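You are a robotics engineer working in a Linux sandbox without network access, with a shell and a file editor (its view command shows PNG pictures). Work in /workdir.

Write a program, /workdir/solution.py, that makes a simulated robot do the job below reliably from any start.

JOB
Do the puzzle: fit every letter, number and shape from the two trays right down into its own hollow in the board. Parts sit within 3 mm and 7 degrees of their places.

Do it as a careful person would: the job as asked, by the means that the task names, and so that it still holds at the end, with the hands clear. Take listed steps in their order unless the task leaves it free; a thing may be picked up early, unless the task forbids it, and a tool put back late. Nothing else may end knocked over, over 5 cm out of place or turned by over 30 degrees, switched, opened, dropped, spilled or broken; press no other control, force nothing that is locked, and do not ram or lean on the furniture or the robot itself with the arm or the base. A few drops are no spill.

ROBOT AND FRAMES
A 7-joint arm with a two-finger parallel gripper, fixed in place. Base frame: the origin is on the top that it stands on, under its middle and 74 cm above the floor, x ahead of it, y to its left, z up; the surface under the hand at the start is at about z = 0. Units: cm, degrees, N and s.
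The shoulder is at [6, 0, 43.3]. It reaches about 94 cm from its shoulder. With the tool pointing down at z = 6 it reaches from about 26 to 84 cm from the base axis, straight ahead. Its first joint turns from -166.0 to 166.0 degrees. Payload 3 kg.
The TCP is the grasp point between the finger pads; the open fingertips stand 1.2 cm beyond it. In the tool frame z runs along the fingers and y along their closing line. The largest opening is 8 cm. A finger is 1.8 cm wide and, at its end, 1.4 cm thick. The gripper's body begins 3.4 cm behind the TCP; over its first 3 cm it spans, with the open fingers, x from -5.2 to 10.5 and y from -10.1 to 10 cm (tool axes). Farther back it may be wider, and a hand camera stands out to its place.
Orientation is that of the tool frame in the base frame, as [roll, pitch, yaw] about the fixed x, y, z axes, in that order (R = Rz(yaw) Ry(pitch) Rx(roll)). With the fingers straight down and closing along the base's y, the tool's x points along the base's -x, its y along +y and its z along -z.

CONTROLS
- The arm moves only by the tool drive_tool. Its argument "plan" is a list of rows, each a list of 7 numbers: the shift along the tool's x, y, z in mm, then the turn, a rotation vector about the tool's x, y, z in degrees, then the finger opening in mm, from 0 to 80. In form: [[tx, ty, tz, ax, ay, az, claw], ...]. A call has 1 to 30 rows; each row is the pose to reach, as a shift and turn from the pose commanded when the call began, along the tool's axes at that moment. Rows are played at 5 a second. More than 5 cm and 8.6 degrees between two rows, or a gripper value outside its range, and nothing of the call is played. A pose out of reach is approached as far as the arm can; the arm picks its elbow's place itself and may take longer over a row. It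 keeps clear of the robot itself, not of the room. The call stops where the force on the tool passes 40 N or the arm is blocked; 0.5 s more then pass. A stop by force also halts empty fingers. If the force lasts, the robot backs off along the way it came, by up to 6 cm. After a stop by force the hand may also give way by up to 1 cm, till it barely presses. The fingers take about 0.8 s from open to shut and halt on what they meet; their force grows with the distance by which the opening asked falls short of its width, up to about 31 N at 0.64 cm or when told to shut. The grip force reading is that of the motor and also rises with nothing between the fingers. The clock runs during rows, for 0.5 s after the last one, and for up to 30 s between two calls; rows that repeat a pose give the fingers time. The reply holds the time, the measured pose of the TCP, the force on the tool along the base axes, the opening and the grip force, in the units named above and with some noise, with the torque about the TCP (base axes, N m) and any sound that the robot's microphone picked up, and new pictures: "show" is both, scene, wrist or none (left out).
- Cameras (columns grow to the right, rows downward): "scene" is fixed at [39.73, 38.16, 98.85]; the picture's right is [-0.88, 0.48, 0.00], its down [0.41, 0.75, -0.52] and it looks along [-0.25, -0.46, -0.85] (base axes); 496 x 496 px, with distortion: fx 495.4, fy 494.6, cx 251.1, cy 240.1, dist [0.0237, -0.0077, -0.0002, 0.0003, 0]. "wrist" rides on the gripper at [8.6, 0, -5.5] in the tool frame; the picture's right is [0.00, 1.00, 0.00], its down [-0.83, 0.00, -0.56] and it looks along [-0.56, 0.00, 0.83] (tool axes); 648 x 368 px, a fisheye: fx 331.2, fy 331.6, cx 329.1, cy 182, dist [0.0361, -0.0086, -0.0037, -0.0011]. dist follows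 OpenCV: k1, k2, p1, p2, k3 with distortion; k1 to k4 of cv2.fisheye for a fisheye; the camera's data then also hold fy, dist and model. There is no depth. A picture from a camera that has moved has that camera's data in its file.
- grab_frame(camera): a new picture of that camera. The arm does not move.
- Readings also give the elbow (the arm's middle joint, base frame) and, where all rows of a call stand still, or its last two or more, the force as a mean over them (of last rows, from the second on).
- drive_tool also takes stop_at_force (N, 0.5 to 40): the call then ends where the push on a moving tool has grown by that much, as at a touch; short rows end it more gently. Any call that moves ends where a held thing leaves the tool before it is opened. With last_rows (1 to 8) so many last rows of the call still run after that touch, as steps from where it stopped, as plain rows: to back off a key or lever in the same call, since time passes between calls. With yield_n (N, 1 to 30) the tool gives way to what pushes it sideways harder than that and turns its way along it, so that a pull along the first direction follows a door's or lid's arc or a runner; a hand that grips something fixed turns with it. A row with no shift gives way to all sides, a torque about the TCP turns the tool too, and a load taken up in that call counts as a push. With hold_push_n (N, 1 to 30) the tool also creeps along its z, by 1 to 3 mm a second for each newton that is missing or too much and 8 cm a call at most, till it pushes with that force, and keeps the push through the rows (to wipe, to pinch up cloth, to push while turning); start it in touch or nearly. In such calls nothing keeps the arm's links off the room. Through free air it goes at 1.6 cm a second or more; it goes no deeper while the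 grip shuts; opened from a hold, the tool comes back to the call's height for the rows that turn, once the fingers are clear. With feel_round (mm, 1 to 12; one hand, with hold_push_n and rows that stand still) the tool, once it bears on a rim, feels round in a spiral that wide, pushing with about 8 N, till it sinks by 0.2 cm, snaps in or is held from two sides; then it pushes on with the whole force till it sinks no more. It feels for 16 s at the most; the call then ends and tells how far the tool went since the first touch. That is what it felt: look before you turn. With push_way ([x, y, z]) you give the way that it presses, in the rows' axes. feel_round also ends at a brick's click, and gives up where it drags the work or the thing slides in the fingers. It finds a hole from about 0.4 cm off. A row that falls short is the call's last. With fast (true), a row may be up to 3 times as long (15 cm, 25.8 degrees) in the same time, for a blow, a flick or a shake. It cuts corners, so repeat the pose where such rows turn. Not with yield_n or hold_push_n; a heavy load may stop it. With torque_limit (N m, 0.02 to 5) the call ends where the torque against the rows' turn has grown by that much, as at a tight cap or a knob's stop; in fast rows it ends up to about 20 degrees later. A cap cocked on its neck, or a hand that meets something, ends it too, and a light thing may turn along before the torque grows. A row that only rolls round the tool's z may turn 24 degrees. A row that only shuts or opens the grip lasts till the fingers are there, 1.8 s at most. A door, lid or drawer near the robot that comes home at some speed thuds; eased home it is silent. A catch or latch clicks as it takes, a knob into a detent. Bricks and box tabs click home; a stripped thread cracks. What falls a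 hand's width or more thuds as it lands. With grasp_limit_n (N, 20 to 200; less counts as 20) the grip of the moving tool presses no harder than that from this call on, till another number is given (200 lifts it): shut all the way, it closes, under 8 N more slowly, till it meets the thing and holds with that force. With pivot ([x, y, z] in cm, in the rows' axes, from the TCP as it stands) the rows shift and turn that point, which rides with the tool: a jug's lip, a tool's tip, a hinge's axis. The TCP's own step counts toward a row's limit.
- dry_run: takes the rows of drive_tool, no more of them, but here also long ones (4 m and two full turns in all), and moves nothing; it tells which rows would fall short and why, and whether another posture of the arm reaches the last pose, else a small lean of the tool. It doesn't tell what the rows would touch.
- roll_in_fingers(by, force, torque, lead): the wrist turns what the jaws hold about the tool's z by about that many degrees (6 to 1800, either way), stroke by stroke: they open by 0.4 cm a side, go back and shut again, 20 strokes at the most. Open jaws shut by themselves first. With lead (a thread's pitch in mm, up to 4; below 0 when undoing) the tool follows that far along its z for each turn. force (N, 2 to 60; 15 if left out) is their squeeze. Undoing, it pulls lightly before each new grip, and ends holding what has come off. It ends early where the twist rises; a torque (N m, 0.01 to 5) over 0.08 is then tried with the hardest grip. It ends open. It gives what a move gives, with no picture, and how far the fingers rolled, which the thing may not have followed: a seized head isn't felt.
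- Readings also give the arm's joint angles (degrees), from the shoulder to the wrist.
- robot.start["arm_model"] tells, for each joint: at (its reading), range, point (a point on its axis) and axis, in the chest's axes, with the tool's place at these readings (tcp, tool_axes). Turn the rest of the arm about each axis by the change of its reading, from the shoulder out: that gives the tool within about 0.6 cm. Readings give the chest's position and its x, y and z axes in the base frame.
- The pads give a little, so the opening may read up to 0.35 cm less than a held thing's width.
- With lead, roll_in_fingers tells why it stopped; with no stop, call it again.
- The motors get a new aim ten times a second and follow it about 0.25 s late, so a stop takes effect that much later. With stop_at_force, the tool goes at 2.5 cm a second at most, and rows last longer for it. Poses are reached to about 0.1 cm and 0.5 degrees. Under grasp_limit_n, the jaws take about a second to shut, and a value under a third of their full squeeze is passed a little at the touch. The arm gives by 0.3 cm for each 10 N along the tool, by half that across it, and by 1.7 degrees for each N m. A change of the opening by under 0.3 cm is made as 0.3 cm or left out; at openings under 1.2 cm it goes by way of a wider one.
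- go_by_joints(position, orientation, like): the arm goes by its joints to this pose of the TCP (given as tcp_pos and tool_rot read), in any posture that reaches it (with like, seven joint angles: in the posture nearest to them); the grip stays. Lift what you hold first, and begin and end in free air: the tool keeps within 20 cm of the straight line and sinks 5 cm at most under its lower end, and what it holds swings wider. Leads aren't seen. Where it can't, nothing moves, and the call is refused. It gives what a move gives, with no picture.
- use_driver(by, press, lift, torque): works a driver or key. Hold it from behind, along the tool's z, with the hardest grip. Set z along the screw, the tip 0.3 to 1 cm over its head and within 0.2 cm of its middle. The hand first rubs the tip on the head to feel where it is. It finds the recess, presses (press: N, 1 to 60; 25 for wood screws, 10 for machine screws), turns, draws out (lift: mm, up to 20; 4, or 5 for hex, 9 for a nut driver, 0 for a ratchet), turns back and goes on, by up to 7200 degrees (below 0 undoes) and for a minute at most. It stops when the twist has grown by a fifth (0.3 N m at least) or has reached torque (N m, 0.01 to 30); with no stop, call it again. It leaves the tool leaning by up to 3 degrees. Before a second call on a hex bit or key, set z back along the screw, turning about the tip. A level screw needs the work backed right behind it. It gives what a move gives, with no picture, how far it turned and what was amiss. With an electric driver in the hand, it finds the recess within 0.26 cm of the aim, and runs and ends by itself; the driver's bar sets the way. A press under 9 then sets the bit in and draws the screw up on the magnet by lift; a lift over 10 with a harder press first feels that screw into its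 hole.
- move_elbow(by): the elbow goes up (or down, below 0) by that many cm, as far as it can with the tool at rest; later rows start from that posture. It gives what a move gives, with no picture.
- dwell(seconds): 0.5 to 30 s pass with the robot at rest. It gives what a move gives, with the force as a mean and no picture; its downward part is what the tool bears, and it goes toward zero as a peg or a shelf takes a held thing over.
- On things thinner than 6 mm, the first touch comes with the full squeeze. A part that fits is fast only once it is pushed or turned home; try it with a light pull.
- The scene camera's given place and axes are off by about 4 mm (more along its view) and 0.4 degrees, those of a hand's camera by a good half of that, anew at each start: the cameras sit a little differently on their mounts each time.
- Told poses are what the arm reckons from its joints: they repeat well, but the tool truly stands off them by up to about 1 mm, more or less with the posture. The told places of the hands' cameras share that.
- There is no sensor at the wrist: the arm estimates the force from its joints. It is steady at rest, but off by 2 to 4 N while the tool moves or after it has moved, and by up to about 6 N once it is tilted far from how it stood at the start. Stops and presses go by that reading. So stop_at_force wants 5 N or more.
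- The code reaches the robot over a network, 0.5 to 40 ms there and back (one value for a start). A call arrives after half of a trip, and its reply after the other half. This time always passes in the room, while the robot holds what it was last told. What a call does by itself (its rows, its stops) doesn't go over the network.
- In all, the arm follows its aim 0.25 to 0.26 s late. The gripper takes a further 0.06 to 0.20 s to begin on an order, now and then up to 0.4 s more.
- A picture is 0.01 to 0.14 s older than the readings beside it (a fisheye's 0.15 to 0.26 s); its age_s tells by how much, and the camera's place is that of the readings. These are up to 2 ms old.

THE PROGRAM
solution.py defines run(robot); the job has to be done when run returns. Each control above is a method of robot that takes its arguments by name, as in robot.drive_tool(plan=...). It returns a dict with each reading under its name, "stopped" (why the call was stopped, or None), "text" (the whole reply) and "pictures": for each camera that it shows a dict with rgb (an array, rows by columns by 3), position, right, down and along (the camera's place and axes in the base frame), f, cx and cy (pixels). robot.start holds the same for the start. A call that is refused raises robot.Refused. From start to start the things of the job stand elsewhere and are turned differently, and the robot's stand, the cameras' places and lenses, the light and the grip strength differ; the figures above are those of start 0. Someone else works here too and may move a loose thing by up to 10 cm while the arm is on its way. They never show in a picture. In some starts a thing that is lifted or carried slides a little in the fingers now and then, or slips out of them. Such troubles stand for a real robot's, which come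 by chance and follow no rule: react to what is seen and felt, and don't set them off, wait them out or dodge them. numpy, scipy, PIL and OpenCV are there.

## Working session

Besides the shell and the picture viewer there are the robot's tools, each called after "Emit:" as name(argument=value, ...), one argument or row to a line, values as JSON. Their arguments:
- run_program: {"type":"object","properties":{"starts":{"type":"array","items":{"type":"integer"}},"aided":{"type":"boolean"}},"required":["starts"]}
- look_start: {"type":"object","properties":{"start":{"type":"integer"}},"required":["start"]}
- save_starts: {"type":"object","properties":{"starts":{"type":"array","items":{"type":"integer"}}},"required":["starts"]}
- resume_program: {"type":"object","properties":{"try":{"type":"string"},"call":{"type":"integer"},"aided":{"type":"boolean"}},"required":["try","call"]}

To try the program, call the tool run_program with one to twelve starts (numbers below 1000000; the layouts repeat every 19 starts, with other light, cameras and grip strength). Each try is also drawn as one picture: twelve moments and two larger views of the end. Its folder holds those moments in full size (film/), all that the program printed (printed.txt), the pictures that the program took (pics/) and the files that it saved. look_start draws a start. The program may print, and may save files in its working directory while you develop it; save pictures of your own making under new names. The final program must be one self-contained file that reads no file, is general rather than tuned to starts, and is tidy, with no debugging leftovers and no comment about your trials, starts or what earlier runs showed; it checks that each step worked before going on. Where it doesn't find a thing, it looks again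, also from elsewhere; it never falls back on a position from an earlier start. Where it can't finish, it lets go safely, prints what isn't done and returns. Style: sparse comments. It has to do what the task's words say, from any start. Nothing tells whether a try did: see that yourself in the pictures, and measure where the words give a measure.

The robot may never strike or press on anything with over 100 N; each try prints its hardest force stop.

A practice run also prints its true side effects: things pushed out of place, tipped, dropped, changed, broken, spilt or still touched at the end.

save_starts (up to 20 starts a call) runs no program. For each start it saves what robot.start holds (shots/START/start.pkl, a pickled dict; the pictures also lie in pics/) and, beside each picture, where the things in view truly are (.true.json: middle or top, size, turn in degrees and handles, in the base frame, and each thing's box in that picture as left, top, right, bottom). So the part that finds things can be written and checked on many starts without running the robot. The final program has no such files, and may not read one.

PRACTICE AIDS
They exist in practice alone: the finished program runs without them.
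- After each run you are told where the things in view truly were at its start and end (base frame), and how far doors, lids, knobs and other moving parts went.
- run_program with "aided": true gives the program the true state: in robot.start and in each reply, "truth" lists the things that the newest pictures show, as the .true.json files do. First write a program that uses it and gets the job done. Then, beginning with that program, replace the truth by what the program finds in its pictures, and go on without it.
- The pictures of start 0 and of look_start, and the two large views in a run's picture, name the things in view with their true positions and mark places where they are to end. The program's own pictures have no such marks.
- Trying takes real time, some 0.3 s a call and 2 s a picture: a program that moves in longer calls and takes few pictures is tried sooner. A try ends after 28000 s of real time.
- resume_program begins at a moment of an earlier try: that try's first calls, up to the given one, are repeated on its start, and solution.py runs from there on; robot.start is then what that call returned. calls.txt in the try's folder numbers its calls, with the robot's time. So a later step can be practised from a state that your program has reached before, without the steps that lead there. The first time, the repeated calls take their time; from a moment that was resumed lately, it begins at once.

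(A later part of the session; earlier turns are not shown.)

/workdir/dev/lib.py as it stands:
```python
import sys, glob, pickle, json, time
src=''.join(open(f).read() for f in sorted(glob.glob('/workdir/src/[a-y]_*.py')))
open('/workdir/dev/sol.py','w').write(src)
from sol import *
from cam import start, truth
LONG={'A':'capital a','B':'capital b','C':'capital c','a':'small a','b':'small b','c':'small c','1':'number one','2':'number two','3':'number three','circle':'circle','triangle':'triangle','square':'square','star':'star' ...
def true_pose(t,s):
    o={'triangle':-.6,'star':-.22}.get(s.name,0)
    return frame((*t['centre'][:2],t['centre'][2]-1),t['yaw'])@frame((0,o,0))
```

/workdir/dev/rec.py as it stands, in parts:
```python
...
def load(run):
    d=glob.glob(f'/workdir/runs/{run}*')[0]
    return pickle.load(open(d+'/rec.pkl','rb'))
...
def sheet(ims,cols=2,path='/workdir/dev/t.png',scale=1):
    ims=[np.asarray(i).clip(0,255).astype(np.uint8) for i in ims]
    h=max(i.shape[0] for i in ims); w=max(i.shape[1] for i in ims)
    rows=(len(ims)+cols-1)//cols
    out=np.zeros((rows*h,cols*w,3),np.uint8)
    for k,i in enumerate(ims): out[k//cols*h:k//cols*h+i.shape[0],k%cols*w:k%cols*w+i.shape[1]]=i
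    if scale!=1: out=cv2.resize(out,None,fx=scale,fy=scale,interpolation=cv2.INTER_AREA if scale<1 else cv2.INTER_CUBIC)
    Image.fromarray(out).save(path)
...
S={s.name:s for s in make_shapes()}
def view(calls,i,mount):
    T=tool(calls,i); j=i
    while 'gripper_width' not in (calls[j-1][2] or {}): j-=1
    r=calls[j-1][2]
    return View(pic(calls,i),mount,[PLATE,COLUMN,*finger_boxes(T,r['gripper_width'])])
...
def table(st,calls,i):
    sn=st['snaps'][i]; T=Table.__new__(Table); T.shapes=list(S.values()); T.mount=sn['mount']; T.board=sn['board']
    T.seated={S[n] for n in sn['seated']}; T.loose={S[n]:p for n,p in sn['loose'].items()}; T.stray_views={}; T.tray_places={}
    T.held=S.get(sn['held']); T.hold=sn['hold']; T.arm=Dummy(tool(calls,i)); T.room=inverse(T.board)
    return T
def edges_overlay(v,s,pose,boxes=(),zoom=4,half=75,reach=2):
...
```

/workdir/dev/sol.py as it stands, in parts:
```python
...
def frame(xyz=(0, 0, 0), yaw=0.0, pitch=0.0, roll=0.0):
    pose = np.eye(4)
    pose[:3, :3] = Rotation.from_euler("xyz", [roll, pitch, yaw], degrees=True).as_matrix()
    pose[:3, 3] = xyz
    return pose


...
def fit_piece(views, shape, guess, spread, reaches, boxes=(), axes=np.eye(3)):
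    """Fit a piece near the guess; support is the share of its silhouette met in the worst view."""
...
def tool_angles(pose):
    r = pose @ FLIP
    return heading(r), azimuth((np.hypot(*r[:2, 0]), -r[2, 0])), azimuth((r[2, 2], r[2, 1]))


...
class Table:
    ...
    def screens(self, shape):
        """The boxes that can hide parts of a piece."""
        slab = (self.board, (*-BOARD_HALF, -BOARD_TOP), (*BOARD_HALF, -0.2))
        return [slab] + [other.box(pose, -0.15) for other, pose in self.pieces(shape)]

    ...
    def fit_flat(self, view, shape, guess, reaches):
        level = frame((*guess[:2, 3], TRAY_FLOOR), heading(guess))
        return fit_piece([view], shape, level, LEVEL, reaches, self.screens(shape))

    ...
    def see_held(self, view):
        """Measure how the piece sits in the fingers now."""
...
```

```bash
cd /workdir/dev; awk '$1>=105&&$1<=210' ../runs/011_start43/log.txt | grep -E "plan|held|push|check" | cut -c1-130; awk '$1>=190&&$1<=204' ../runs/011_start54/log.txt | cut -c1-130;  awk '$1>=20&&$1<=36' ../runs/011_start38/log.txt | cut -c1-170; python3 - <<'EOF'
from rec import *
import sol
sol.LOG=lambda *a:None
ims=[]
for run,i in (('011_start43',125),('011_start43',203),('011_start38',58),('011_start43',69)):
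    st,calls=load(run); T=table(st,calls,i); v=view(calls,i,T.mount); s=T.held; g=T.arm.pose@T.hold
    axes = frame(yaw=tool_angles(T.arm.pose)[0])[:3, :3]
    seen = fit_piece([v], s, g, (0.4, 0.2, 0.15, 0.7, 3, 8), (7, 4, 2, 2), axes=axes)
    ims.append(edges_overlay(v,s,seen.pose,zoom=3,half=70))
    T.see_held(v); ims.append(edges_overlay(v,s,T.arm.pose@T.hold,zoom=3,half=70))
for run,i,n in (('011_start50',41,'1'),('011_start39',82,'b'),('011_start49',27,'1'),('011_start54',71,'b')):
    st,calls=load(run); T=table(st,calls,i); v=view(calls,i,T.mount); s=S[n]
    seen=T.fit_flat(v,s,T.loose[s],(7,4,2,2)); ims.append(edges_overlay(v,s,seen.pose,T.screens(s),zoom=3,half=70))
sheet(ims,4,scale=0.85)
EOF
```

```text
105   check 3 [-0.02 -0.02 -0.07] [1.48 -0.61 -0.15] [0.98 2]
107 plan star 1.82 3.27 [82.24 45.01 0.02] [-3.73 45.00] dry runs 2
116   held [-0.05 0.14 0.17] [1.45 -1.36 2.76] [0.72 1]
122   push [0 0] [-0.02 -0.04 0.58] True
125   held [0.39 -0.12 0.26] [-0.51 -10.96 -2.47] [0.89 1]
143 plan star 1.76 3.27 [-29.68 44.49 0.00] [-3.69 45.00] dry runs 2
151   held [0.28 0.03 0.26] [0.10 -10.52 0.92] [0.92 1]
169 plan star 1.85 3.27 [-28.55 44.69 0.22] [-3.77 45.00] dry runs 2
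177   held [0.29 -0.01 0.26] [0.11 -10.27 0.65] [0.95 1]
195 plan star 1.84 3.27 [-28.46 44.58 0.02] [-3.72 45.00] dry runs 2
203   held [0.05 0.00 -0.02] [-0.14 -0.25 1.00] [0.70 1]
209   push [0 0] [0.02 0.05 -0.05] True
190   grip -0.02 off [0.03 0.02 -0.06]
193   held [-0.02 0.05 0.06] [-0.03 -0.84 -0.67] [0.99 1]
193   board [0.00 -0.06 -0.03] -0.03 [0.99 297]
196   board [0.05 -0.03 0.01] 0.01 [1.00 70]
198   hover [0.02 0.01 0.83] [0.15 -0.16 -0.29]
199   push [0 0] [-0.03 0.09 0.37] True
202   held [0.08 0.01 0.10] [0.13 -4.46 -0.28] [0.96 1]
202   board [-0.05 0.03 -0.01] -0.04 [0.98 311]
202 !! b: it needs another grip
204   park [59.79 3.45 0.55] -60.90 1.09 [30.00 24.00 -0.00]
 20     blob A [22.06 -49.95 1.50] 1.06 [0.99 1]
 20     blob B [22.17 -60.26 1.50] 0.88 [0.32 1]
 20     blob C [30.63 -60.36 1.50] 1.39 [0.97 1]
 20     blob b [39.13 -50.26 1.50] 1.13 [0.99 1]
 20     blob 1 [39.09 -60.83 1.50] 1.47 [1.00 1]
 20     blob 3 [31.34 -50.27 1.50] 1.04 [0.96 1]
 20     blob square [22.17 -60.26 1.50] 1.13 [0.99 1]
 23     blob a [39.31 4.10 1.50] 1.53 [1.00 1]
 26     blob 2 [39.61 17.73 1.50] 1.53 [0.93 1]
 27 plan 1 7.75 5.40 [-76.65 -0.01 0.00] False dry runs 1
 30     blob c [22.82 -77.48 1.50] 0.84 [0.40 1]
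 30   seen [39.49 -60.69 0.49] -76.52 0.02 moved [0.05 0.10 -0.00]
 33   grip -0.05 off [-0.06 0.06 0.01]
 35   park [39.78 -60.48 0.51] -29.82 0.30 [-30.00 0.00 0.00]
```

View /workdir/dev/t.png

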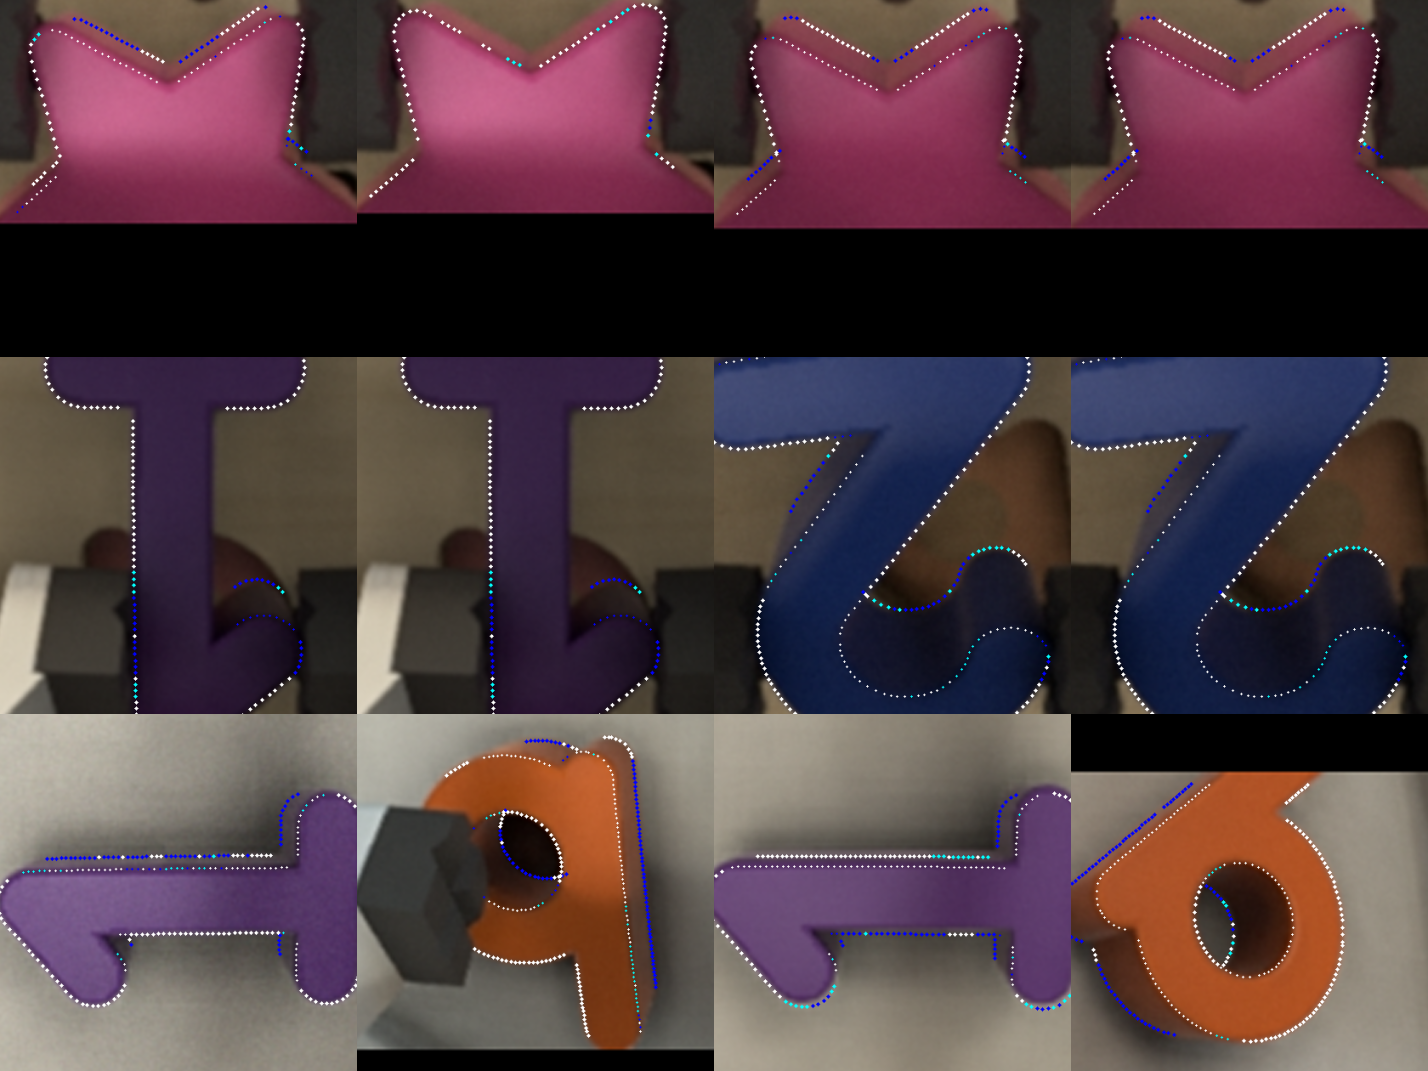

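```bash
cd /workdir; ls; ls src dev runs; wc -l src/*; cat build.sh
```

```text
build.sh
dev
pics
runs
shots
solution.py
src
src_v1
src_v2
start0
dev:
base.py
cam.py
cases.pkl
cases.py
col.pkl
col.py
ed.py
edgetest.py
fit.pkl
fitshapes.py
glare.py
lib.py
log.txt
plantest.py
rec.py
rests.py
scenes0.png
scenes1.png
searchbench.py
sol.py
stat.sh
t.png
t.py
t2.png
t2.py
wrists0.png
wrists1.png

runs:
002_start4
003_start2
004_start2
006_start2
007_start1
007_start4
007_start5
007_start8
008_start3
008_start6
009_start21
010_start24
011_start38
011_start39
011_start43
011_start46
011_start47
011_start49
011_start50
011_start54

src:
a_model.py
b_vision.py
c_arm.py
d_job.py
e_log.py
z_record.py
  256 src/a_model.py
  361 src/b_vision.py
  166 src/c_arm.py
  709 src/d_job.py
   18 src/e_log.py
  115 src/z_record.py
 1625 total
#!/bin/bash
cat /workdir/src/[a-z]_*.py | sed "s/^CHAOS = 0.0/CHAOS = ${1:-0.0}/" > /workdir/solution.py; python3 -m py_compile /workdir/solution.py && rm -rf /workdir/__pycache__
```

```bash
cd /workdir; cat src/a_model.py src/c_arm.py
```

```text
"""Fit the letters, numbers and shapes of a wooden puzzle into their hollows.

Lengths are in cm and angles in degrees; a pose is a 4 x 4 matrix in the base frame.
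A piece's frame lies in its underside, the board's frame in its top.
"""
from collections import namedtuple
from contextlib import suppress
from copy import copy
from itertools import islice, product

import cv2
import numpy as np
from scipy.ndimage import gaussian_filter1d
from scipy.spatial import cKDTree
from scipy.spatial.transform import Rotation

THICK = 2.0
CENTRE = (0, 0, THICK / 2)
BOARD_HALF = np.array([18.0, 11.8])
BOARD_TOP = 1.6
HOLLOW_DEPTH = 0.6
HOLLOW_PLAY = 0.1
TRAY_FLOOR = 0.5

# Range of hue, least saturation, and the paint on the floor of a hollow.
COLOURS = {
    "yellow": (63, 105, 0.205, (213, 181, 101)),
    "orange": (40, 64, 0.225, (212, 152, 102)),
    "red": (18, 42, 0.17, (180, 100, 90)),
    "pink": (-28, 21, 0.10, (200, 134, 147)),
    "purple": (-80, -25, 0.05, (145, 110, 140)),
    "blue": (-135, -76, 0.05, (105, 115, 145)),
    "green": (125, 205, 0.07, (122, 154, 115)),
}
WOOD = (220, 198, 158)


# ---------------------------------------------------------------- geometry

def frame(xyz=(0, 0, 0), yaw=0.0, pitch=0.0, roll=0.0):
    pose = np.eye(4)
    pose[:3, :3] = Rotation.from_euler("xyz", [roll, pitch, yaw], degrees=True).as_matrix()
    pose[:3, 3] = xyz
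    return pose


def apply(pose, points):
    return np.asarray(points) @ pose[:3, :3].T + pose[:3, 3]


def inverse(pose):
    return np.linalg.inv(pose)


def shifted(pose, by):
    return frame(by) @ pose


def raised(pose, by):
    return shifted(pose, (0, 0, by))


def nudged(pose, change):
    """The pose shifted by change[:3] and turned by change[3:6] about its own origin."""
    out = pose.copy()
    out[:3, :3] = cv2.Rodrigues(np.radians(np.asarray(change[3:6], float)))[0] @ pose[:3, :3]
    out[:3, 3] += change[:3]
    return out


def turned(pose, by):
    """A piece's pose turned about its centre by a rotation vector."""
    return nudged(pose @ frame(CENTRE), [0, 0, 0, *by]) @ inverse(frame(CENTRE))


def turn_between(a, b):
    return Rotation.from_matrix(a[:3, :3].T @ b[:3, :3]).as_rotvec(degrees=True)


def angle_between(a, b):
    return float(np.linalg.norm(turn_between(a, b)))


def distance(a, b):
    return float(np.linalg.norm(a[:3, 3] - b[:3, 3]))


def azimuth(way):
    return float(np.degrees(np.arctan2(way[1], way[0])))


def heading(pose):
    return azimuth(pose[:3, 0])


def slant(pose):
    return float(np.degrees(np.arccos(np.clip(pose[2, 2], -1, 1))))


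def on_edge(pose):
    return 55 < slant(pose) < 125


def wrap(angle, low=-180.0, period=360.0):
    return (angle - low) % period + low


def at_height(points, z):
    return np.concatenate([points, np.full((*points.shape[:-1], 1), float(z))], axis=-1)


def lattice(*axes):
    return np.stack(np.meshgrid(*axes), axis=-1).reshape(-1, len(axes)).astype(float)


def hidden(points, eye, boxes):
    """Which points a box (pose, low corner, high corner) hides from the eye."""
    out = np.zeros(len(points), bool)
    for pose, low, high in boxes:
        back = inverse(pose)
        start = apply(back, eye)
        way = apply(back, points) - start + 1e-9
        a, b = (np.array(low) - start) / way, (np.array(high) - start) / way
        enter, leave = np.minimum(a, b).max(axis=1), np.maximum(a, b).min(axis=1)
        out |= (enter < leave) & (enter < 1) & (leave > 0)
    return out


# ---------------------------------------------------------------- the puzzle

Grip = namedtuple("Grip", "middle angle width cost")


def arc(x, y, rx, ry, start=0, end=360):
    t = np.radians(np.linspace(start, end, 60))
    return list(zip(x + rx * np.cos(t), y + ry * np.sin(t)))


def polygon(radii, first=90):
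    t = np.radians(first + np.linspace(0, 360, len(radii) + 1))
    r = np.array([*radii, radii[0]])
    return list(zip(r * np.cos(t), r * np.sin(t)))


class Shape:
    """A piece drawn as strokes with a round pen; one that fits in several turns is solid."""

    STEP, SPAN = 0.04, 3.6

    def __init__(self, name, colour, home, strokes, pen=0.5, turns=1):
        self.name, self.colour, self.pen, self.turns = name, colour, pen, turns
        self.home = frame((*home, -HOLLOW_DEPTH))
        self.spine = cKDTree(np.vstack([
            np.linspace(a, b, int(np.hypot(a[0] - b[0], a[1] - b[1]) / 0.02) + 2)
            for stroke in strokes for a, b in zip(stroke, stroke[1:])]))
        self.axis = np.arange(-self.SPAN, self.SPAN + 1e-6, self.STEP)
        self.field = self.spine.query(lattice(self.axis, self.axis))[0].reshape(len(self.axis), -1)
        if turns > 1:
            core = np.zeros(self.field.shape, np.uint8)
            cv2.fillPoly(core, [self.cells(np.array(strokes[0]))], 1)
            self.field[core > 0] = 0
        self.field -= pen
        self.reversible = any(np.abs(self.field - np.flip(self.field, axis)).max() < 0.08 for axis in (0, 1))
        self.loops = self.trace(0, cv2.RETR_LIST)
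        self.outline = np.vstack(self.loops)
        self.body = np.vstack([at_height(self.outline[::2], z) for z in (0, THICK)])
        self.edge, self.normal = self.with_normals(self.outline, 0)
        self.rim_loop = self.trace(HOLLOW_PLAY, cv2.RETR_EXTERNAL)[0]
        self.rim, self.rim_normal = self.with_normals(self.rim_loop[::2], HOLLOW_PLAY)
        self.area = (self.field < 0).sum() * self.STEP ** 2
        self.grips = self.find_grips()

    def cells(self, points):
        return np.round((points + self.SPAN) / self.STEP).astype(np.int32)

    def clearance(self, points):
        """Signed distance of points, given in the piece's frame, from the piece."""
        inner = np.clip(points[..., :2], -self.SPAN, self.SPAN)
        cell = self.cells(inner)
        flat = self.field[cell[..., 1], cell[..., 0]] + np.linalg.norm(points[..., :2] - inner, axis=-1)
        return np.maximum(flat, np.abs(points[..., 2] - THICK / 2) - THICK / 2)

    def outward(self, points):
        reach, index = self.spine.query(points)
        foot = self.spine.data[index]
        return foot, (points - foot) / reach[:, None]

    def trace(self, level, mode):
        found = cv2.findContours((self.field < level).astype(np.uint8), mode, cv2.CHAIN_APPROX_NONE)[0]
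        loops = [self.outward(self.axis[loop[::2, 0]]) for loop in found]
        return [foot + normal * (self.pen + level) for foot, normal in loops]

    def with_normals(self, points, level):
        normal = self.outward(points)[1]
        smooth = self.spine.query(points + 0.12 * normal)[0] > self.pen + level + 0.11
        return points[smooth], normal[smooth]

    def box(self, pose, margin=0.1):
        return pose, self.body.min(axis=0) - margin, self.body.max(axis=0) + margin

    def alike(self, pose):
        """The poses that look the same as this one."""
        return [pose @ frame(yaw=360 * k / self.turns) for k in range(self.turns)]

    def nearest(self, pose, to):
        return min(self.alike(pose), key=lambda other: angle_between(other, to))

    def find_grips(self):
        """Places where both pads bear squarely on the piece and face each other."""
        found = []
        for angle in range(0, 180, 2):
            turn = frame(yaw=angle)[:2, :2]
            x, y = (self.outline @ turn).T
            for offset in np.arange(-1.8, 1.81, 0.15):
                pad, finger = np.abs(x - offset) < 0.55, np.abs(x - offset) < 1.25
                if not pad.any():
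                    continue
                low, high = y[pad].min(), y[pad].max()
                if y[finger].max() > high + 0.025 or y[finger].min() < low - 0.025 or high - low < 1.5:
                    continue
                a, b = x[finger & (y > high - 0.03)], x[finger & (y < low + 0.03)]
                skew = max(0, abs(np.median(a) - np.median(b)) - max(np.ptp(a), np.ptp(b)) / 2 + 0.2)
                if skew > 0.2 * (high - low) or max(np.abs(a - offset).min(), np.abs(b - offset).min()) > 0.35:
                    continue
                flat = min(max(np.ptp(a), np.ptp(b)), 1.8)
                astray = max(abs(np.median(a) - offset), abs(np.median(b) - offset))
                cost = (8 * skew / (high - low) + 0.6 * (1.8 - flat) + 4 * max(0, 0.65 - flat)
                        + 0.8 * astray + 0.3 * abs(offset))
                found.append(Grip(turn @ [offset, (low + high) / 2], angle, high - low, cost))
        kept, period = [], 360 / np.lcm(2, self.turns)
        for grip in sorted(found, key=lambda g: g.cost):
            if grip.cost < 3 and all(abs(wrap(grip.angle - g.angle, -period / 2, period)) > 11 for g in kept):
                kept.append(grip)
        return kept


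def make_shapes():
    return [
        Shape("A", "pink", (-13.68, 7.39), [[(-1.79, -2.2), (0, 2.2), (1.79, -2.2)], [(-1.2, -0.9), (1.2, -0.9)]]),
        Shape("B", "yellow", (-7.01, 7.39), [
            [(-1.35, 0.1), (-1.35, 2.2), *arc(-0.03, 1.15, 1.1, 1.05, 90, -90), (-1.35, 0.1),
             *arc(0.19, -1.05, 1.17, 1.15, 90, -90), (-1.35, -2.2), (-1.35, 0.1)]]),
        Shape("C", "green", (-0.49, 7.39), [arc(0.3, 0, 1.89, 2.2, 48, 312)]),
        Shape("a", "red", (-13.66, -0.6), [arc(-0.01, 0, 1.34, 1.34), [(1.36, -1.38), (1.36, 1.38)]]),
        Shape("b", "orange", (-7.1, 0), [arc(0.02, -0.86, 1.34, 1.34), [(-1.37, -2.2), (-1.37, 2.2)]]),
        Shape("c", "blue", (-0.55, -0.6), [arc(0.27, 0, 1.39, 1.39, 53, 307)]),
        Shape("1", "purple", (-13.59, -7.4), [
            [(-1.07, 1.29), (0.01, 2.2), (0.01, -2.2)], [(-1.08, -2.2), (1.08, -2.2)]]),
        Shape("2", "blue", (-7.08, -7.4), [[*arc(0, 0.95, 1.23, 1.25, 160, -43), (-1.28, -2.2), (1.28, -2.2)]]),
        Shape("3", "red", (-0.38, -7.4), [
            [*arc(-0.1, 1.15, 1.19, 1.05, 150, -90), (-0.39, 0.1), *arc(-0.1, -1.05, 1.29, 1.15, 90, -150)]]),
        Shape("circle", "orange", (6.51, 3.99), [arc(0, 0, 1.8, 1.8)], pen=0.39, turns=24),
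        Shape("triangle", "green", (13.31, 3.39), [polygon([2.385] * 3)], pen=0.39, turns=3),
        Shape("square", "yellow", (6.51, -4.0), [polygon([2.225] * 4, 45)], pen=0.42, turns=4),
        Shape("star", "pink", (13.3, -4.21), [polygon([2.286, 1.06] * 5)], pen=0.29, turns=5),
    ]


# ---------------------------------------------------------------- the arm

SHOULDER = np.array([6.0, 0.0, 43.3])
PLATE = (np.eye(4), (-20, -12.6, 7.3), (15.1, 22.6, 10))
COLUMN = (np.eye(4), (-8, -7, 10), (13, 7, 50))
FLIP = np.diag([-1.0, 1.0, -1.0, 1.0])
OPEN = 8.0
CAMERA = np.array([8.6, 0.0, -5.5])
CAMERA_AXIS = np.array([-0.56, 0.0, 0.83])
HAND = np.vstack([
    lattice([-2.1, 2.1], np.linspace(-10.1, 10.1, 17), [-3.4]),
    lattice([-2.6, 2.6], np.linspace(-10.1, 10.1, 9), [-6.4, -9.4]),
    lattice([-5.2, -3.9, -2.6], [-2.1, -0.7, 0.7, 2.1], [-5.0, -8.8]),
    [(x, y, z) for x, z in ((7.2, -6.3), (9.4, -5), (10.5, -6.7), (8.4, -8.3), (5, -8)) for y in (-1.4, 0, 1.4)],
])


class Setback(Exception):
    """A step did not work out; the job looks again and goes on."""


def tool_frame(xyz, yaw, lean=0.0, roll=0.0):
    """Fingers down and the camera behind them along the yaw; a lean lifts the camera."""
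    return frame(xyz, yaw, lean, roll) @ FLIP


def tool_angles(pose):
    r = pose @ FLIP
    return heading(r), azimuth((np.hypot(*r[:2, 0]), -r[2, 0])), azimuth((r[2, 2], r[2, 1]))


def bearing(xyz):
    return azimuth(xyz - SHOULDER)


def twist(pose):
    """The tool's yaw against the arm's, which the last joint has to supply."""
    return wrap(tool_angles(pose)[0] - bearing(pose[:3, 3]), -135)


def finger_points(opening):
    one = lattice(np.linspace(-0.9, 0.9, 5), [0, 0.7, 1.4], [1.2, 0.4, -0.4, -1.2, -2.2])
    one[:, 1] = opening / 2 + one[:, 1] * (1 + 0.35 * np.maximum(0, -0.4 - one[:, 2]))
    return np.vstack([one, one * [1, -1, 1]])


def finger_boxes(pose, opening):
    inner = opening / 2 + 0.12
    boxes = []
    for side in (pose, pose @ frame(yaw=180)):
        boxes.append((side, (-1.05, inner, -0.9), (1.05, inner + 1.5, 1.3)))
        boxes.append((side, (-1.3, inner + 0.2, -3.6), (1.3, inner + 2.9, -0.7)))
    return boxes


def stand_clearance(pose):
    points = apply(pose, HAND)
    plate = np.linalg.norm(points - np.clip(points, PLATE[1], PLATE[2]), axis=1)
    column = np.hypot(points[:, 0] - SHOULDER[0], points[:, 1]) - np.interp(points[:, 2], [14, 24, 32], [7, 6, 10])
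    return min(plate.min(), column.min())


def stretch(pose):
    """The distance from shoulder to wrist, which the arm can vary from 20 to 71."""
    way = apply(pose, [0, 0, -20.7]) - SHOULDER
    along = way @ pose[:3, 2]
    return float(np.hypot(along, np.linalg.norm(way - along * pose[:3, 2]) - 8.8))


def strain(pose):
    """How awkward a tool pose is for the arm; infinite where it cannot be taken."""
    clear, length, turn = stand_clearance(pose), stretch(pose), twist(pose)
    if clear < 0.1 or not 20.5 < length < 70.5 or not -112 < turn < 195:
        return np.inf
    return 0.8 * max(0, 2 - clear) + 0.3 * max(0, 26 - length, length - 66) + 0.5 * (turn / 90) ** 2


def route(start, goal, cruise):
    """Waypoints at or above the cruising height that swing out round the robot's stand."""
    a, b = (np.array([*p[:2, 3], max(p[2, 3], cruise), twist(p), *tool_angles(p)[1:]]) for p in (start, goal))
    count = int(max(np.linalg.norm(b[:3] - a[:3]) / 7, np.abs(b[3:] - a[3:]).max() / 25)) + 1
    poses = [raised(start, a[2] - start[2, 3])]
    for share in np.arange(1, count) / count:
        *xyz, turn, lean, roll = a + (b - a) * share
        way = bearing(xyz)
        pose = tool_frame(xyz, way + turn, lean, roll)
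        while stand_clearance(pose) < 2.5 or stretch(pose) < 24:
            pose = shifted(pose, frame(yaw=way)[:3, 0])
        poses.append(pose)
    return poses + [raised(goal, b[2] - goal[2, 3]), goal]


def split(start, poses, step):
    rows = []
    for pose in poses:
        turn = turn_between(start, pose)
        count = int(max(distance(start, pose) / step, np.linalg.norm(turn) / 8)) + 1
        change = np.array([*(pose - start)[:3, 3], *(start[:3, :3] @ turn)])
        rows += [nudged(start, change * k / count) for k in range(1, count + 1)]
        start = pose
    return rows


class Arm:
    def __init__(self, robot):
        self.robot = robot
        self.claw = OPEN
        self.holding = False
        self.read(robot.start)

    def read(self, reply):
        roll, pitch, yaw = reply["tool_rot"]
        self.stopped = reply.get("stopped")
        self.pose = frame(reply["tcp_pos"], yaw, pitch, roll)
        self.opening = reply["gripper_width"]
        if self.holding and self.opening < self.claw + 0.25:
            self.holding = False
            raise Setback("it slipped out of the fingers")

    def rows(self, poses):
        return [[*(10 * apply(inverse(self.pose), pose[:3, 3])).tolist(), *turn_between(self.pose, pose).tolist(),
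                 10.0 * float(np.clip(self.claw, 0, OPEN))] for pose in poses]

    def play(self, poses, step, **options):
        """Go through the poses in short steps; True unless something stopped the arm."""
        rows = split(self.pose, poses, step)
        for first in range(0, len(rows), 20):
            try:
                self.read(self.robot.drive_tool(plan=self.rows(rows[first:first + 20]), **options))
            except self.robot.Refused as refusal:
                raise Setback(f"a move was refused: {refusal}") from None
            if self.stopped:
                return False
        return True

    def feel(self, poses, step):
        """Go through the poses until a light touch; True if there was none."""
        return self.play(poses, step, stop_at_force=7)

    def move(self, poses, step=3.5):
        if not self.play(poses + poses[-1:], step):
            raise Setback(f"a move was {self.stopped}")
        if 0.3 < distance(self.pose, poses[-1]) < 3:
            self.play(poses[-1:], step)
        if distance(self.pose, poses[-1]) > 0.6:
            raise Setback("a pose was out of reach")

    def can_follow(self, poses):
        try:
            return "fall short" not in self.robot.dry_run(plan=self.rows(poses[-30:]))["text"]
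        except self.robot.Refused:
            return False

    def set_claw(self, opening):
        self.claw = opening
        self.holding = False
        self.play([self.pose] * 3, 1)

    def raise_elbow(self):
        with suppress(self.robot.Refused):
            self.read(self.robot.move_elbow(by=20))

    def picture(self, camera):
        return self.robot.grab_frame(camera=camera)["pictures"][camera]
```

```bash
cd /workdir; cat src/b_vision.py
```

```text
# ---------------------------------------------------------------- seeing

Sighting = namedtuple("Sighting", "pose support count")
ANYHOW = (0.5, 0.5, 0.5, 8, 8, 8)


def chroma(rgb):
    share = np.asarray(rgb, np.float32) + 2
    red, green, blue = np.moveaxis(share / share.sum(axis=-1, keepdims=True), -1, 0)
    return np.stack([0.707 * (red - green), 0.408 * (red + green - 2 * blue)], axis=-1)


class View:
    """A picture with its camera model and the boxes that stand in its way."""

    def __init__(self, picture, mount=np.eye(4), boxes=()):
        u, _, v = np.linalg.svd(np.array([picture["right"], picture["down"], picture["along"]], float).T)
        self.told = frame(picture["position"])
        self.told[:3, :3] = u @ v
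        self.set_mount(mount)
        self.boxes = list(boxes)
        self.rgb = np.asarray(picture["rgb"], np.float32)
        self.focal = np.array([picture["f"], picture.get("fy", picture["f"])], float)
        self.centre = np.array([picture["cx"], picture["cy"]], float)
        self.lens = np.array(picture.get("dist", np.zeros(5)), float)
        self.fisheye = picture.get("model") == "fisheye"
        smooth = cv2.GaussianBlur(self.rgb, (0, 0), 0.8)
        self.chroma = chroma(smooth)
        self.bright = smooth.max(axis=-1)
        self.light = smooth.sum(axis=-1)
        self.paints = {}

    def set_mount(self, mount):
        self.pose = self.told @ mount
        self.eye = self.pose[:3, 3]

    def displaced(self, pixels):
        view = copy(self)
        view.centre = self.centre + pixels
        return view

    def project(self, points):
        x, y, z = np.moveaxis((points - self.eye) @ self.pose[:3, :3], -1, 0)
        k = self.lens
        if self.fisheye:
            radius = np.hypot(x, y) + 1e-9
            angle = np.minimum(np.arctan2(radius, z), 1.35)
            a2 = angle ** 2
            gain = angle * (1 + a2 * (k[0] + a2 * (k[1] + a2 * (k[2] + a2 * k[3])))) / radius
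            x, y = x * gain, y * gain
        else:
            x, y = x / np.maximum(z, 1e-3), y / np.maximum(z, 1e-3)
            r2 = np.minimum(x * x + y * y, 2)
            gain = 1 + r2 * (k[0] + r2 * (k[1] + r2 * k[4]))
            x, y = (x * gain + 2 * k[2] * x * y + k[3] * (r2 + 2 * x * x),
                    y * gain + 2 * k[3] * x * y + k[2] * (r2 + 2 * y * y))
        return np.stack([x, y], axis=-1) * self.focal + self.centre

    def ground(self, pixel, z):
        """Where the ray through a pixel meets the height z, or None."""
        undistort = cv2.fisheye.undistortPoints if self.fisheye else cv2.undistortPoints
        flat = (np.array(pixel, float) - self.centre) / self.focal
        ray = self.pose[:3, :3] @ [*undistort(flat.reshape(1, 1, 2), np.eye(3), self.lens).ravel(), 1]
        if ray[2] > -0.35 * np.linalg.norm(ray):
            return None
        return self.eye + ray * (z - self.eye[2]) / ray[2]

    def shows(self, points, boxes=(), border=4):
        pixel = self.project(points)
        size = np.array(self.rgb.shape[1::-1])
        inside = ((pixel > border) & (pixel < size - 1 - border)).all(axis=-1)
        return inside & ~hidden(points, self.eye, self.boxes + list(boxes))

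    def paint(self, colour):
        """How much each pixel looks like a piece of this colour, from 0 to 1."""
        if colour not in self.paints:
            low, high, least, _ = COLOURS[colour]
            # A sheen makes a piece lighter and paler.
            least = np.clip(least * 460 / (self.light + 1), min(least, 0.14), least)
            x, y = self.chroma[..., 0] - 0.005, self.chroma[..., 1] - 0.008
            off = np.abs(wrap(np.degrees(np.arctan2(y, x)) - (low + high) / 2))
            self.paints[colour] = (np.clip(((high - low) / 2 - off) / 4 + 0.5, 0, 1)
                                   * np.clip((np.hypot(x, y) - least) / 0.04 + 0.5, 0, 1)
                                   * np.clip((self.bright - 22) / 16, 0, 1)).astype(np.float32)
        return self.paints[colour]

    def covered(self, things):
        """The pixels that these things, each a set of points, take up."""
        mask = np.zeros(self.bright.shape, np.float32)
        for points in things:
            if self.shows(points, border=0).any():
                cv2.fillConvexPoly(mask, cv2.convexHull(np.round(self.project(points)).astype(np.int32)), 1.0)
        return cv2.dilate(mask, np.ones((5, 5)))


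def sample(image, pixels, method=cv2.INTER_LINEAR):
    pixels = np.clip(pixels, -1e4, 1e4).astype(np.float32)
    return cv2.remap(image, pixels[..., 0], pixels[..., 1], method, borderMode=cv2.BORDER_REPLICATE)


def find_edges(view, pose, points, normals, reach, strength):
    """Search across a model outline for its edge: pixel, outward direction and strength."""
    pixel = view.project(apply(pose, points))
    along = view.project(apply(pose, points + 0.01 * np.cross([0, 0, 1], normals))) - pixel
    out = view.project(apply(pose, points + 0.01 * normals)) - pixel
    across = along[:, ::-1] * [1, -1] / np.linalg.norm(along, axis=1, keepdims=True)
    across *= np.where((across * out).sum(axis=1) < 0, -1, 1)[:, None]
    steps = np.arange(-reach - 0.5, reach + 0.51, 0.5)
    line = pixel[:, None] + steps[:, None] * across[:, None]
    half = 0.5 * across[:, None]
    slope = (sample(view.rgb, line + half, cv2.INTER_CUBIC) - sample(view.rgb, line - half, cv2.INTER_CUBIC))
    score = strength(gaussian_filter1d(slope, 1.0, axis=1, mode="nearest"), line, across[:, None])
    before, middle, after = score[:, :-2], score[:, 1:-1], score[:, 2:]
    peaks = np.where((middle >= before) & (middle > after), middle, 0)
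    best = (peaks * np.exp(-0.5 * (steps[1:-1] / reach) ** 2)).argmax(axis=1)
    a, b, c, peak = (v[np.arange(len(points)), best] for v in (before, middle, after, peaks))
    offset = steps[1:-1][best] + np.clip(0.25 * (a - c) / np.minimum(a - 2 * b + c, -1e-6), -0.25, 0.25)
    return pixel + offset[:, None] * across, across, peak


def solve(misfit, change, spread, weights, scale):
    """Robust Gauss-Newton steps on edge misfits in pixels, held near zero by the spread."""
    steps = np.eye(len(change)) * 1e-3
    now = misfit(change)
    slope = np.stack([(misfit(change + step) - now) / 1e-3 for step in steps], axis=1)
    prior = np.diag(1 / np.asarray(spread, float) ** 2)
    step = np.zeros(len(change))
    for _ in range(6):
        weight = 0.25 * weights / (1 + ((now + slope @ step) / scale) ** 2) ** 2
        step = np.linalg.solve(slope.T @ (slope * weight[:, None]) + prior,
                               -slope.T @ (weight * now) - prior @ change)
    return change + step


def rim_edges(view, board, shapes, reach, boxes=()):
    """The rims of the shapes' hollows: board points, pixels, directions and whether found."""
    points = at_height(np.vstack([s.rim + s.home[:2, 3] for s in shapes]), 0)
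    normals = at_height(np.vstack([s.rim_normal for s in shapes]), 0)
    way = apply(board, points) - view.eye
    seen = view.shows(apply(board, points), boxes, reach + 2) & (-way[:, 2] > 0.5 * np.linalg.norm(way, axis=1))
    if not seen.any():
        return points[seen], np.zeros((0, 2)), np.zeros((0, 2)), np.zeros(0, bool)
    pixel, across, peak = find_edges(view, board, points[seen], normals[seen], reach,
                                     lambda slope, line, way: slope @ [0.2, 0.4, 0.4])
    return points[seen], pixel, across, peak > 2.5


def fit_board(view, board, shapes, spread, reaches, boxes=()):
    change, now, close = np.zeros(7), board, np.zeros(0, bool)
    for reach in reaches:
        points, pixel, across, found = rim_edges(view, now, shapes, reach, boxes)
        if found.sum() < 15:
            return Sighting(board, 0.0, len(found))

        def misfit(c):
            return ((view.project(apply(nudged(board, c), points)) - pixel) * across).sum(axis=1) + c[6]

        change = solve(misfit, change, [*spread, 0.3], found, max(1.0, 0.7 * reach))
        now, close = nudged(board, change), found & (np.abs(misfit(change)) < 1.0)
    return Sighting(now, close.mean(), len(close))


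def calibrate(views, board, shapes):
    """The hand camera's true place on its mount, and the board, from several views of it."""
    change = np.zeros(13)
    spread = [1, 1, 0.06, 0.05, 0.05, 2, 0.3, 0.3, 0.3, 0.4, 0.4, 0.4, 0.3]
    for reach in (8, 5, 3, 2, 2):
        edges = [rim_edges(view, nudged(board, change), shapes, reach) for view in views]
        found = np.concatenate([e[3] for e in edges])

        def misfit(c):
            parts = []
            for view, (points, pixel, across, _) in zip(views, edges):
                view.set_mount(nudged(np.eye(4), c[6:12]))
                parts.append(((view.project(apply(nudged(board, c), points)) - pixel) * across).sum(axis=1))
            return np.concatenate(parts) + c[12]

        change = solve(misfit, change, spread, found, max(1.0, 0.7 * reach))
        close = found & (np.abs(misfit(change)) < 1.0)
    return nudged(np.eye(4), change[6:12]), Sighting(nudged(board, change), close.sum() / max(len(close), 1), len(close))


def spot_board(view, shapes):
    """The board's rough pose from its pattern of colours, or None."""
    scale, middle, half = 2.5, np.array([35.0, 0.0]), 160

    def off_wood(colour):
        off = colour - chroma(WOOD)
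        return off / np.maximum(np.linalg.norm(off, axis=-1, keepdims=True), 0.1)

    size = np.round(BOARD_HALF * scale).astype(int) - 2
    pattern = np.zeros((2 * size[1] + 1, 2 * size[0] + 1, 2), np.float32)
    for shape in shapes:
        loop = np.round(((shape.rim_loop + shape.home[:2, 3]) * scale + size) * 16).astype(np.int32)
        cv2.fillPoly(pattern, [loop], off_wood(chroma(COLOURS[shape.colour][3])).tolist(), shift=4)
    pattern = cv2.GaussianBlur(pattern, (0, 0), 0.7)
    pattern -= pattern.mean(axis=(0, 1))
    axis = np.arange(-half, half + 1) / scale
    points = at_height(lattice(axis, axis) + middle, BOARD_TOP - 0.2)
    plan = off_wood(sample(view.chroma, view.project(points).reshape(len(axis), -1, 2)))
    plan *= view.shows(points).reshape(len(axis), -1, 1)
    best = (0.25, None)
    for yaw in range(0, 360, 3):
        turned = cv2.warpAffine(plan, cv2.getRotationMatrix2D((half, half), yaw, 1), plan.shape[:2])
        _, score, _, corner = cv2.minMaxLoc(cv2.matchTemplate(turned, pattern, cv2.TM_CCORR))
        score /= (pattern ** 2).sum()
        if score > best[0]:
            place = (corner + size - half) / scale
            best = (score, frame((*middle, BOARD_TOP), yaw) @ frame((*place, 0)))
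    return best[1]


def visible_edges(view, shape, pose, boxes):
    """Points of a piece's upper and lower edge in view, and which lie on its silhouette."""
    points = np.vstack([at_height(shape.edge - 0.02 * shape.normal, z) for z in (0.03, THICK - 0.03)])
    normals = at_height(np.vstack([shape.normal] * 2), 0)
    sight = apply(inverse(pose), view.eye) - points
    span = np.linalg.norm(sight, axis=1)
    sight /= span[:, None]
    wall = (sight * normals).sum(axis=1)
    face = sight[:, 2] * (points[:, 2] - THICK / 2) > 0
    steps = np.arange(0.2, 4.5, 0.25)[:, None, None] * sight
    beside = points + 0.12 * normals + (points - [0, 0, THICK / 2]) * [0, 0, 0.04]
    covered = (shape.clearance(beside + steps) < 0).any(axis=0)
    backed = (shape.clearance(beside - steps) < 0).any(axis=0)
    wall_pixels = wall * THICK * view.focal[0] / span
    keep = (face | (wall > 0)) & ~covered & ~((wall_pixels > 0) & (wall_pixels < 3))
    keep &= view.shows(apply(pose, points), boxes)
    outer = (face != (wall > 0)) & ~backed
    return points[keep], normals[keep], outer[keep]


def piece_edges(view, shape, pose, reach, boxes):
    """A piece's edges in a view: points, pixels, directions, whether found, whether outer; or None."""
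    points, normals, outer = visible_edges(view, shape, pose, boxes)
    if outer.sum() < 20:
        return None
    paint = view.paint(shape.colour)

    def strength(slope, line, way):
        inside = np.minimum(sample(paint, line - 1.5 * way), sample(paint, line - 3 * way))
        outside = sample(paint, line + 2.5 * way)
        likely = np.where(outer[:, None], 0.12 + inside * (1 - 0.85 * outside), 0.1 + inside * outside)
        return np.linalg.norm(slope, axis=-1) * gaussian_filter1d(likely, 2.5, axis=1, mode="nearest")

    pixel, across, peak = find_edges(view, pose, points, normals, reach, strength)
    return points, pixel, across, peak > np.where(outer, 3.0, 2.0), outer


def fit_piece(views, shape, guess, spread, reaches, boxes=(), axes=np.eye(3)):
    """Fit a piece near the guess; support is the share of its silhouette met in the worst view."""
    def placed(c):
        return turned(shifted(guess, axes @ c[:3]), axes @ c[3:6])

    def aligned(c):
        # Told camera places differ slightly from posture to posture.
        return views[:1] + [view.displaced(by) for view, by in zip(views[1:], c[7:].reshape(-1, 2))]

    spread = [*spread, 0.4] + [0.7, 0.7] * (len(views) - 1)
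    change = np.zeros(len(spread))
    for reach in reaches:
        edges = [piece_edges(view, shape, placed(change), reach, boxes) for view in aligned(change)]
        edges = [(k, *found) for k, found in enumerate(edges) if found is not None]
        if not edges:
            return Sighting(guess, 0.0, 0)

        def misfits(c):
            pose, now = placed(c), aligned(c)
            return [((now[k].project(apply(pose, points)) - pixel) * across).sum(axis=1) + c[6] * outer
                    for k, points, pixel, across, _, outer in edges]

        weights = np.concatenate([found * np.where(outer, 1, 0.25) for *_, found, outer in edges])
        change = solve(lambda c: np.concatenate(misfits(c)), change, spread, weights, max(1.0, 0.7 * reach))
    pose, shares = placed(change), []
    for misfit, (_, points, _, _, found, outer) in zip(misfits(change), edges):
        close = found & (np.abs(misfit) < 1.3)
        upper = outer & (apply(pose, points)[:, 2] > apply(pose, CENTRE)[2])
        shares += [close[part].mean() for part in (outer, upper) if part.sum() >= 20]
    return Sighting(pose, min(shares), len(edges))


def match_outline(view, shape, guesses, boxes=(), lookalikes=()):
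    """Slide each guess sideways to where its silhouette best covers the piece's colour: gains and shifts."""
    scale, half, room = 7.0, 32, 17
    centre = apply(guesses[0], CENTRE)
    axis = np.arange(-half - room, half + room + 1) / scale
    points = at_height(lattice(axis, axis), 0) + centre
    pixels = view.project(points).reshape(len(axis), -1, 2)
    paint = sample(view.paint(shape.colour), pixels)
    known = view.shows(points, boxes, 1).reshape(paint.shape) * (1 - paint * sample(view.covered(lookalikes), pixels))
    coloured, plain = paint * known, (1 - paint) * known
    ends = np.cumsum([len(loop) for loop in shape.loops])[:-1]
    corners = np.stack([at_height(shape.outline, z) for z in (0, THICK)])
    gains, shifts = [], []
    for guess in guesses:
        rays = apply(guess, corners) - view.eye
        flat = (view.eye - centre)[:2] + rays[..., :2] * (centre[2] - view.eye[2]) / rays[..., 2:]
        cells = np.round((flat * scale + half) * 16).astype(np.int32)
        body = np.zeros((2 * half + 1,) * 2, np.float32)
        for face in cells:
            cv2.fillPoly(body, np.split(face, ends), 1.0, shift=4)
        cv2.polylines(body, np.ascontiguousarray(cells.swapaxes(0, 1)), False, 1.0, shift=4)
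        body = 0.5 * (body + cv2.erode(body, np.ones((3, 3))))
        _, gain, _, corner = cv2.minMaxLoc(cv2.matchTemplate(coloured - plain, body, cv2.TM_CCORR))
        gains.append(gain / scale ** 2)
        shifts.append([*((np.array(corner) - room) / scale), 0])
    return np.array(gains), np.array(shifts)


def blobs(view, shape, z, lookalikes):
    """Middles, at the height z, of the patches of a piece's colour that could be the piece."""
    mask = (view.paint(shape.colour) > 0.5) & (view.covered(lookalikes) == 0)
    mask = cv2.morphologyEx(mask.astype(np.uint8), cv2.MORPH_OPEN, np.ones((3, 3)))
    _, _, stats, centres = cv2.connectedComponentsWithStats(mask)
    found = []
    for area, pixel in zip(stats[1:, cv2.CC_STAT_AREA], centres[1:]):
        point = view.ground(pixel, z) if area > 40 else None
        if point is not None:
            size = area * (np.linalg.norm(point - view.eye) / view.focal[0]) ** 2
            if 0.35 * shape.area < size < 70:
                found.append(point)
    return found


def crossing(eyes, targets):
    """The point nearest to the lines from the eyes through their targets."""
    ways = [(target - eye) / np.linalg.norm(target - eye) for eye, target in zip(eyes, targets)]
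    planes = [np.eye(3) - np.outer(way, way) for way in ways]
    return np.linalg.solve(sum(planes), sum(plane @ eye for plane, eye in zip(planes, eyes)))


def search_pose(views, shape, centre, slants, boxes, lookalikes):
    """Find a piece near a point in two views, trying every turn at these slants."""
    def ranked(guesses):
        matches = [match_outline(view, shape, guesses, boxes, lookalikes) for view in views]
        for k in np.argsort(-sum(gains for gains, _ in matches)):
            middle = apply(guesses[k], CENTRE)
            place = crossing([view.eye for view in views], [middle + shifts[k] for _, shifts in matches])
            yield shifted(guesses[k], place - middle)

    turns = [frame(yaw=way, pitch=tilt) @ frame(yaw=spin - way) @ inverse(frame(CENTRE))
             for tilt in slants if tilt <= 90 or not shape.reversible
             for way in np.linspace(0, 360, int(20 * np.sin(np.radians(tilt))) + 1, endpoint=False)
             for spin in np.arange(0, 360 / shape.turns, 15)]
    centre = apply(next(ranked([shifted(turn, centre) for turn in turns[::len(turns) // 100 + 1]])), CENTRE)
    centre[2] = np.clip(centre[2], 1, 6)
    starts = []
    for pose in ranked([shifted(turn, centre) for turn in turns]):
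        if all(angle_between(shape.nearest(pose, other), other) > 24 for other in starts):
            starts.append(pose)
        if len(starts) == 4:
            break
    best = Sighting(None, 0.0, 0)
    for start in starts:
        if 0.5 < apply(start, CENTRE)[2] < 7:
            start = next(ranked([turned(start, by) for by in lattice(*[(-12, -6, 0, 6, 12)] * 3)]))
            seen = fit_piece(views, shape, start, ANYHOW, (8, 5, 3, 2, 2), boxes)
            best = max(best, seen, key=lambda s: s.support)
    return best
```

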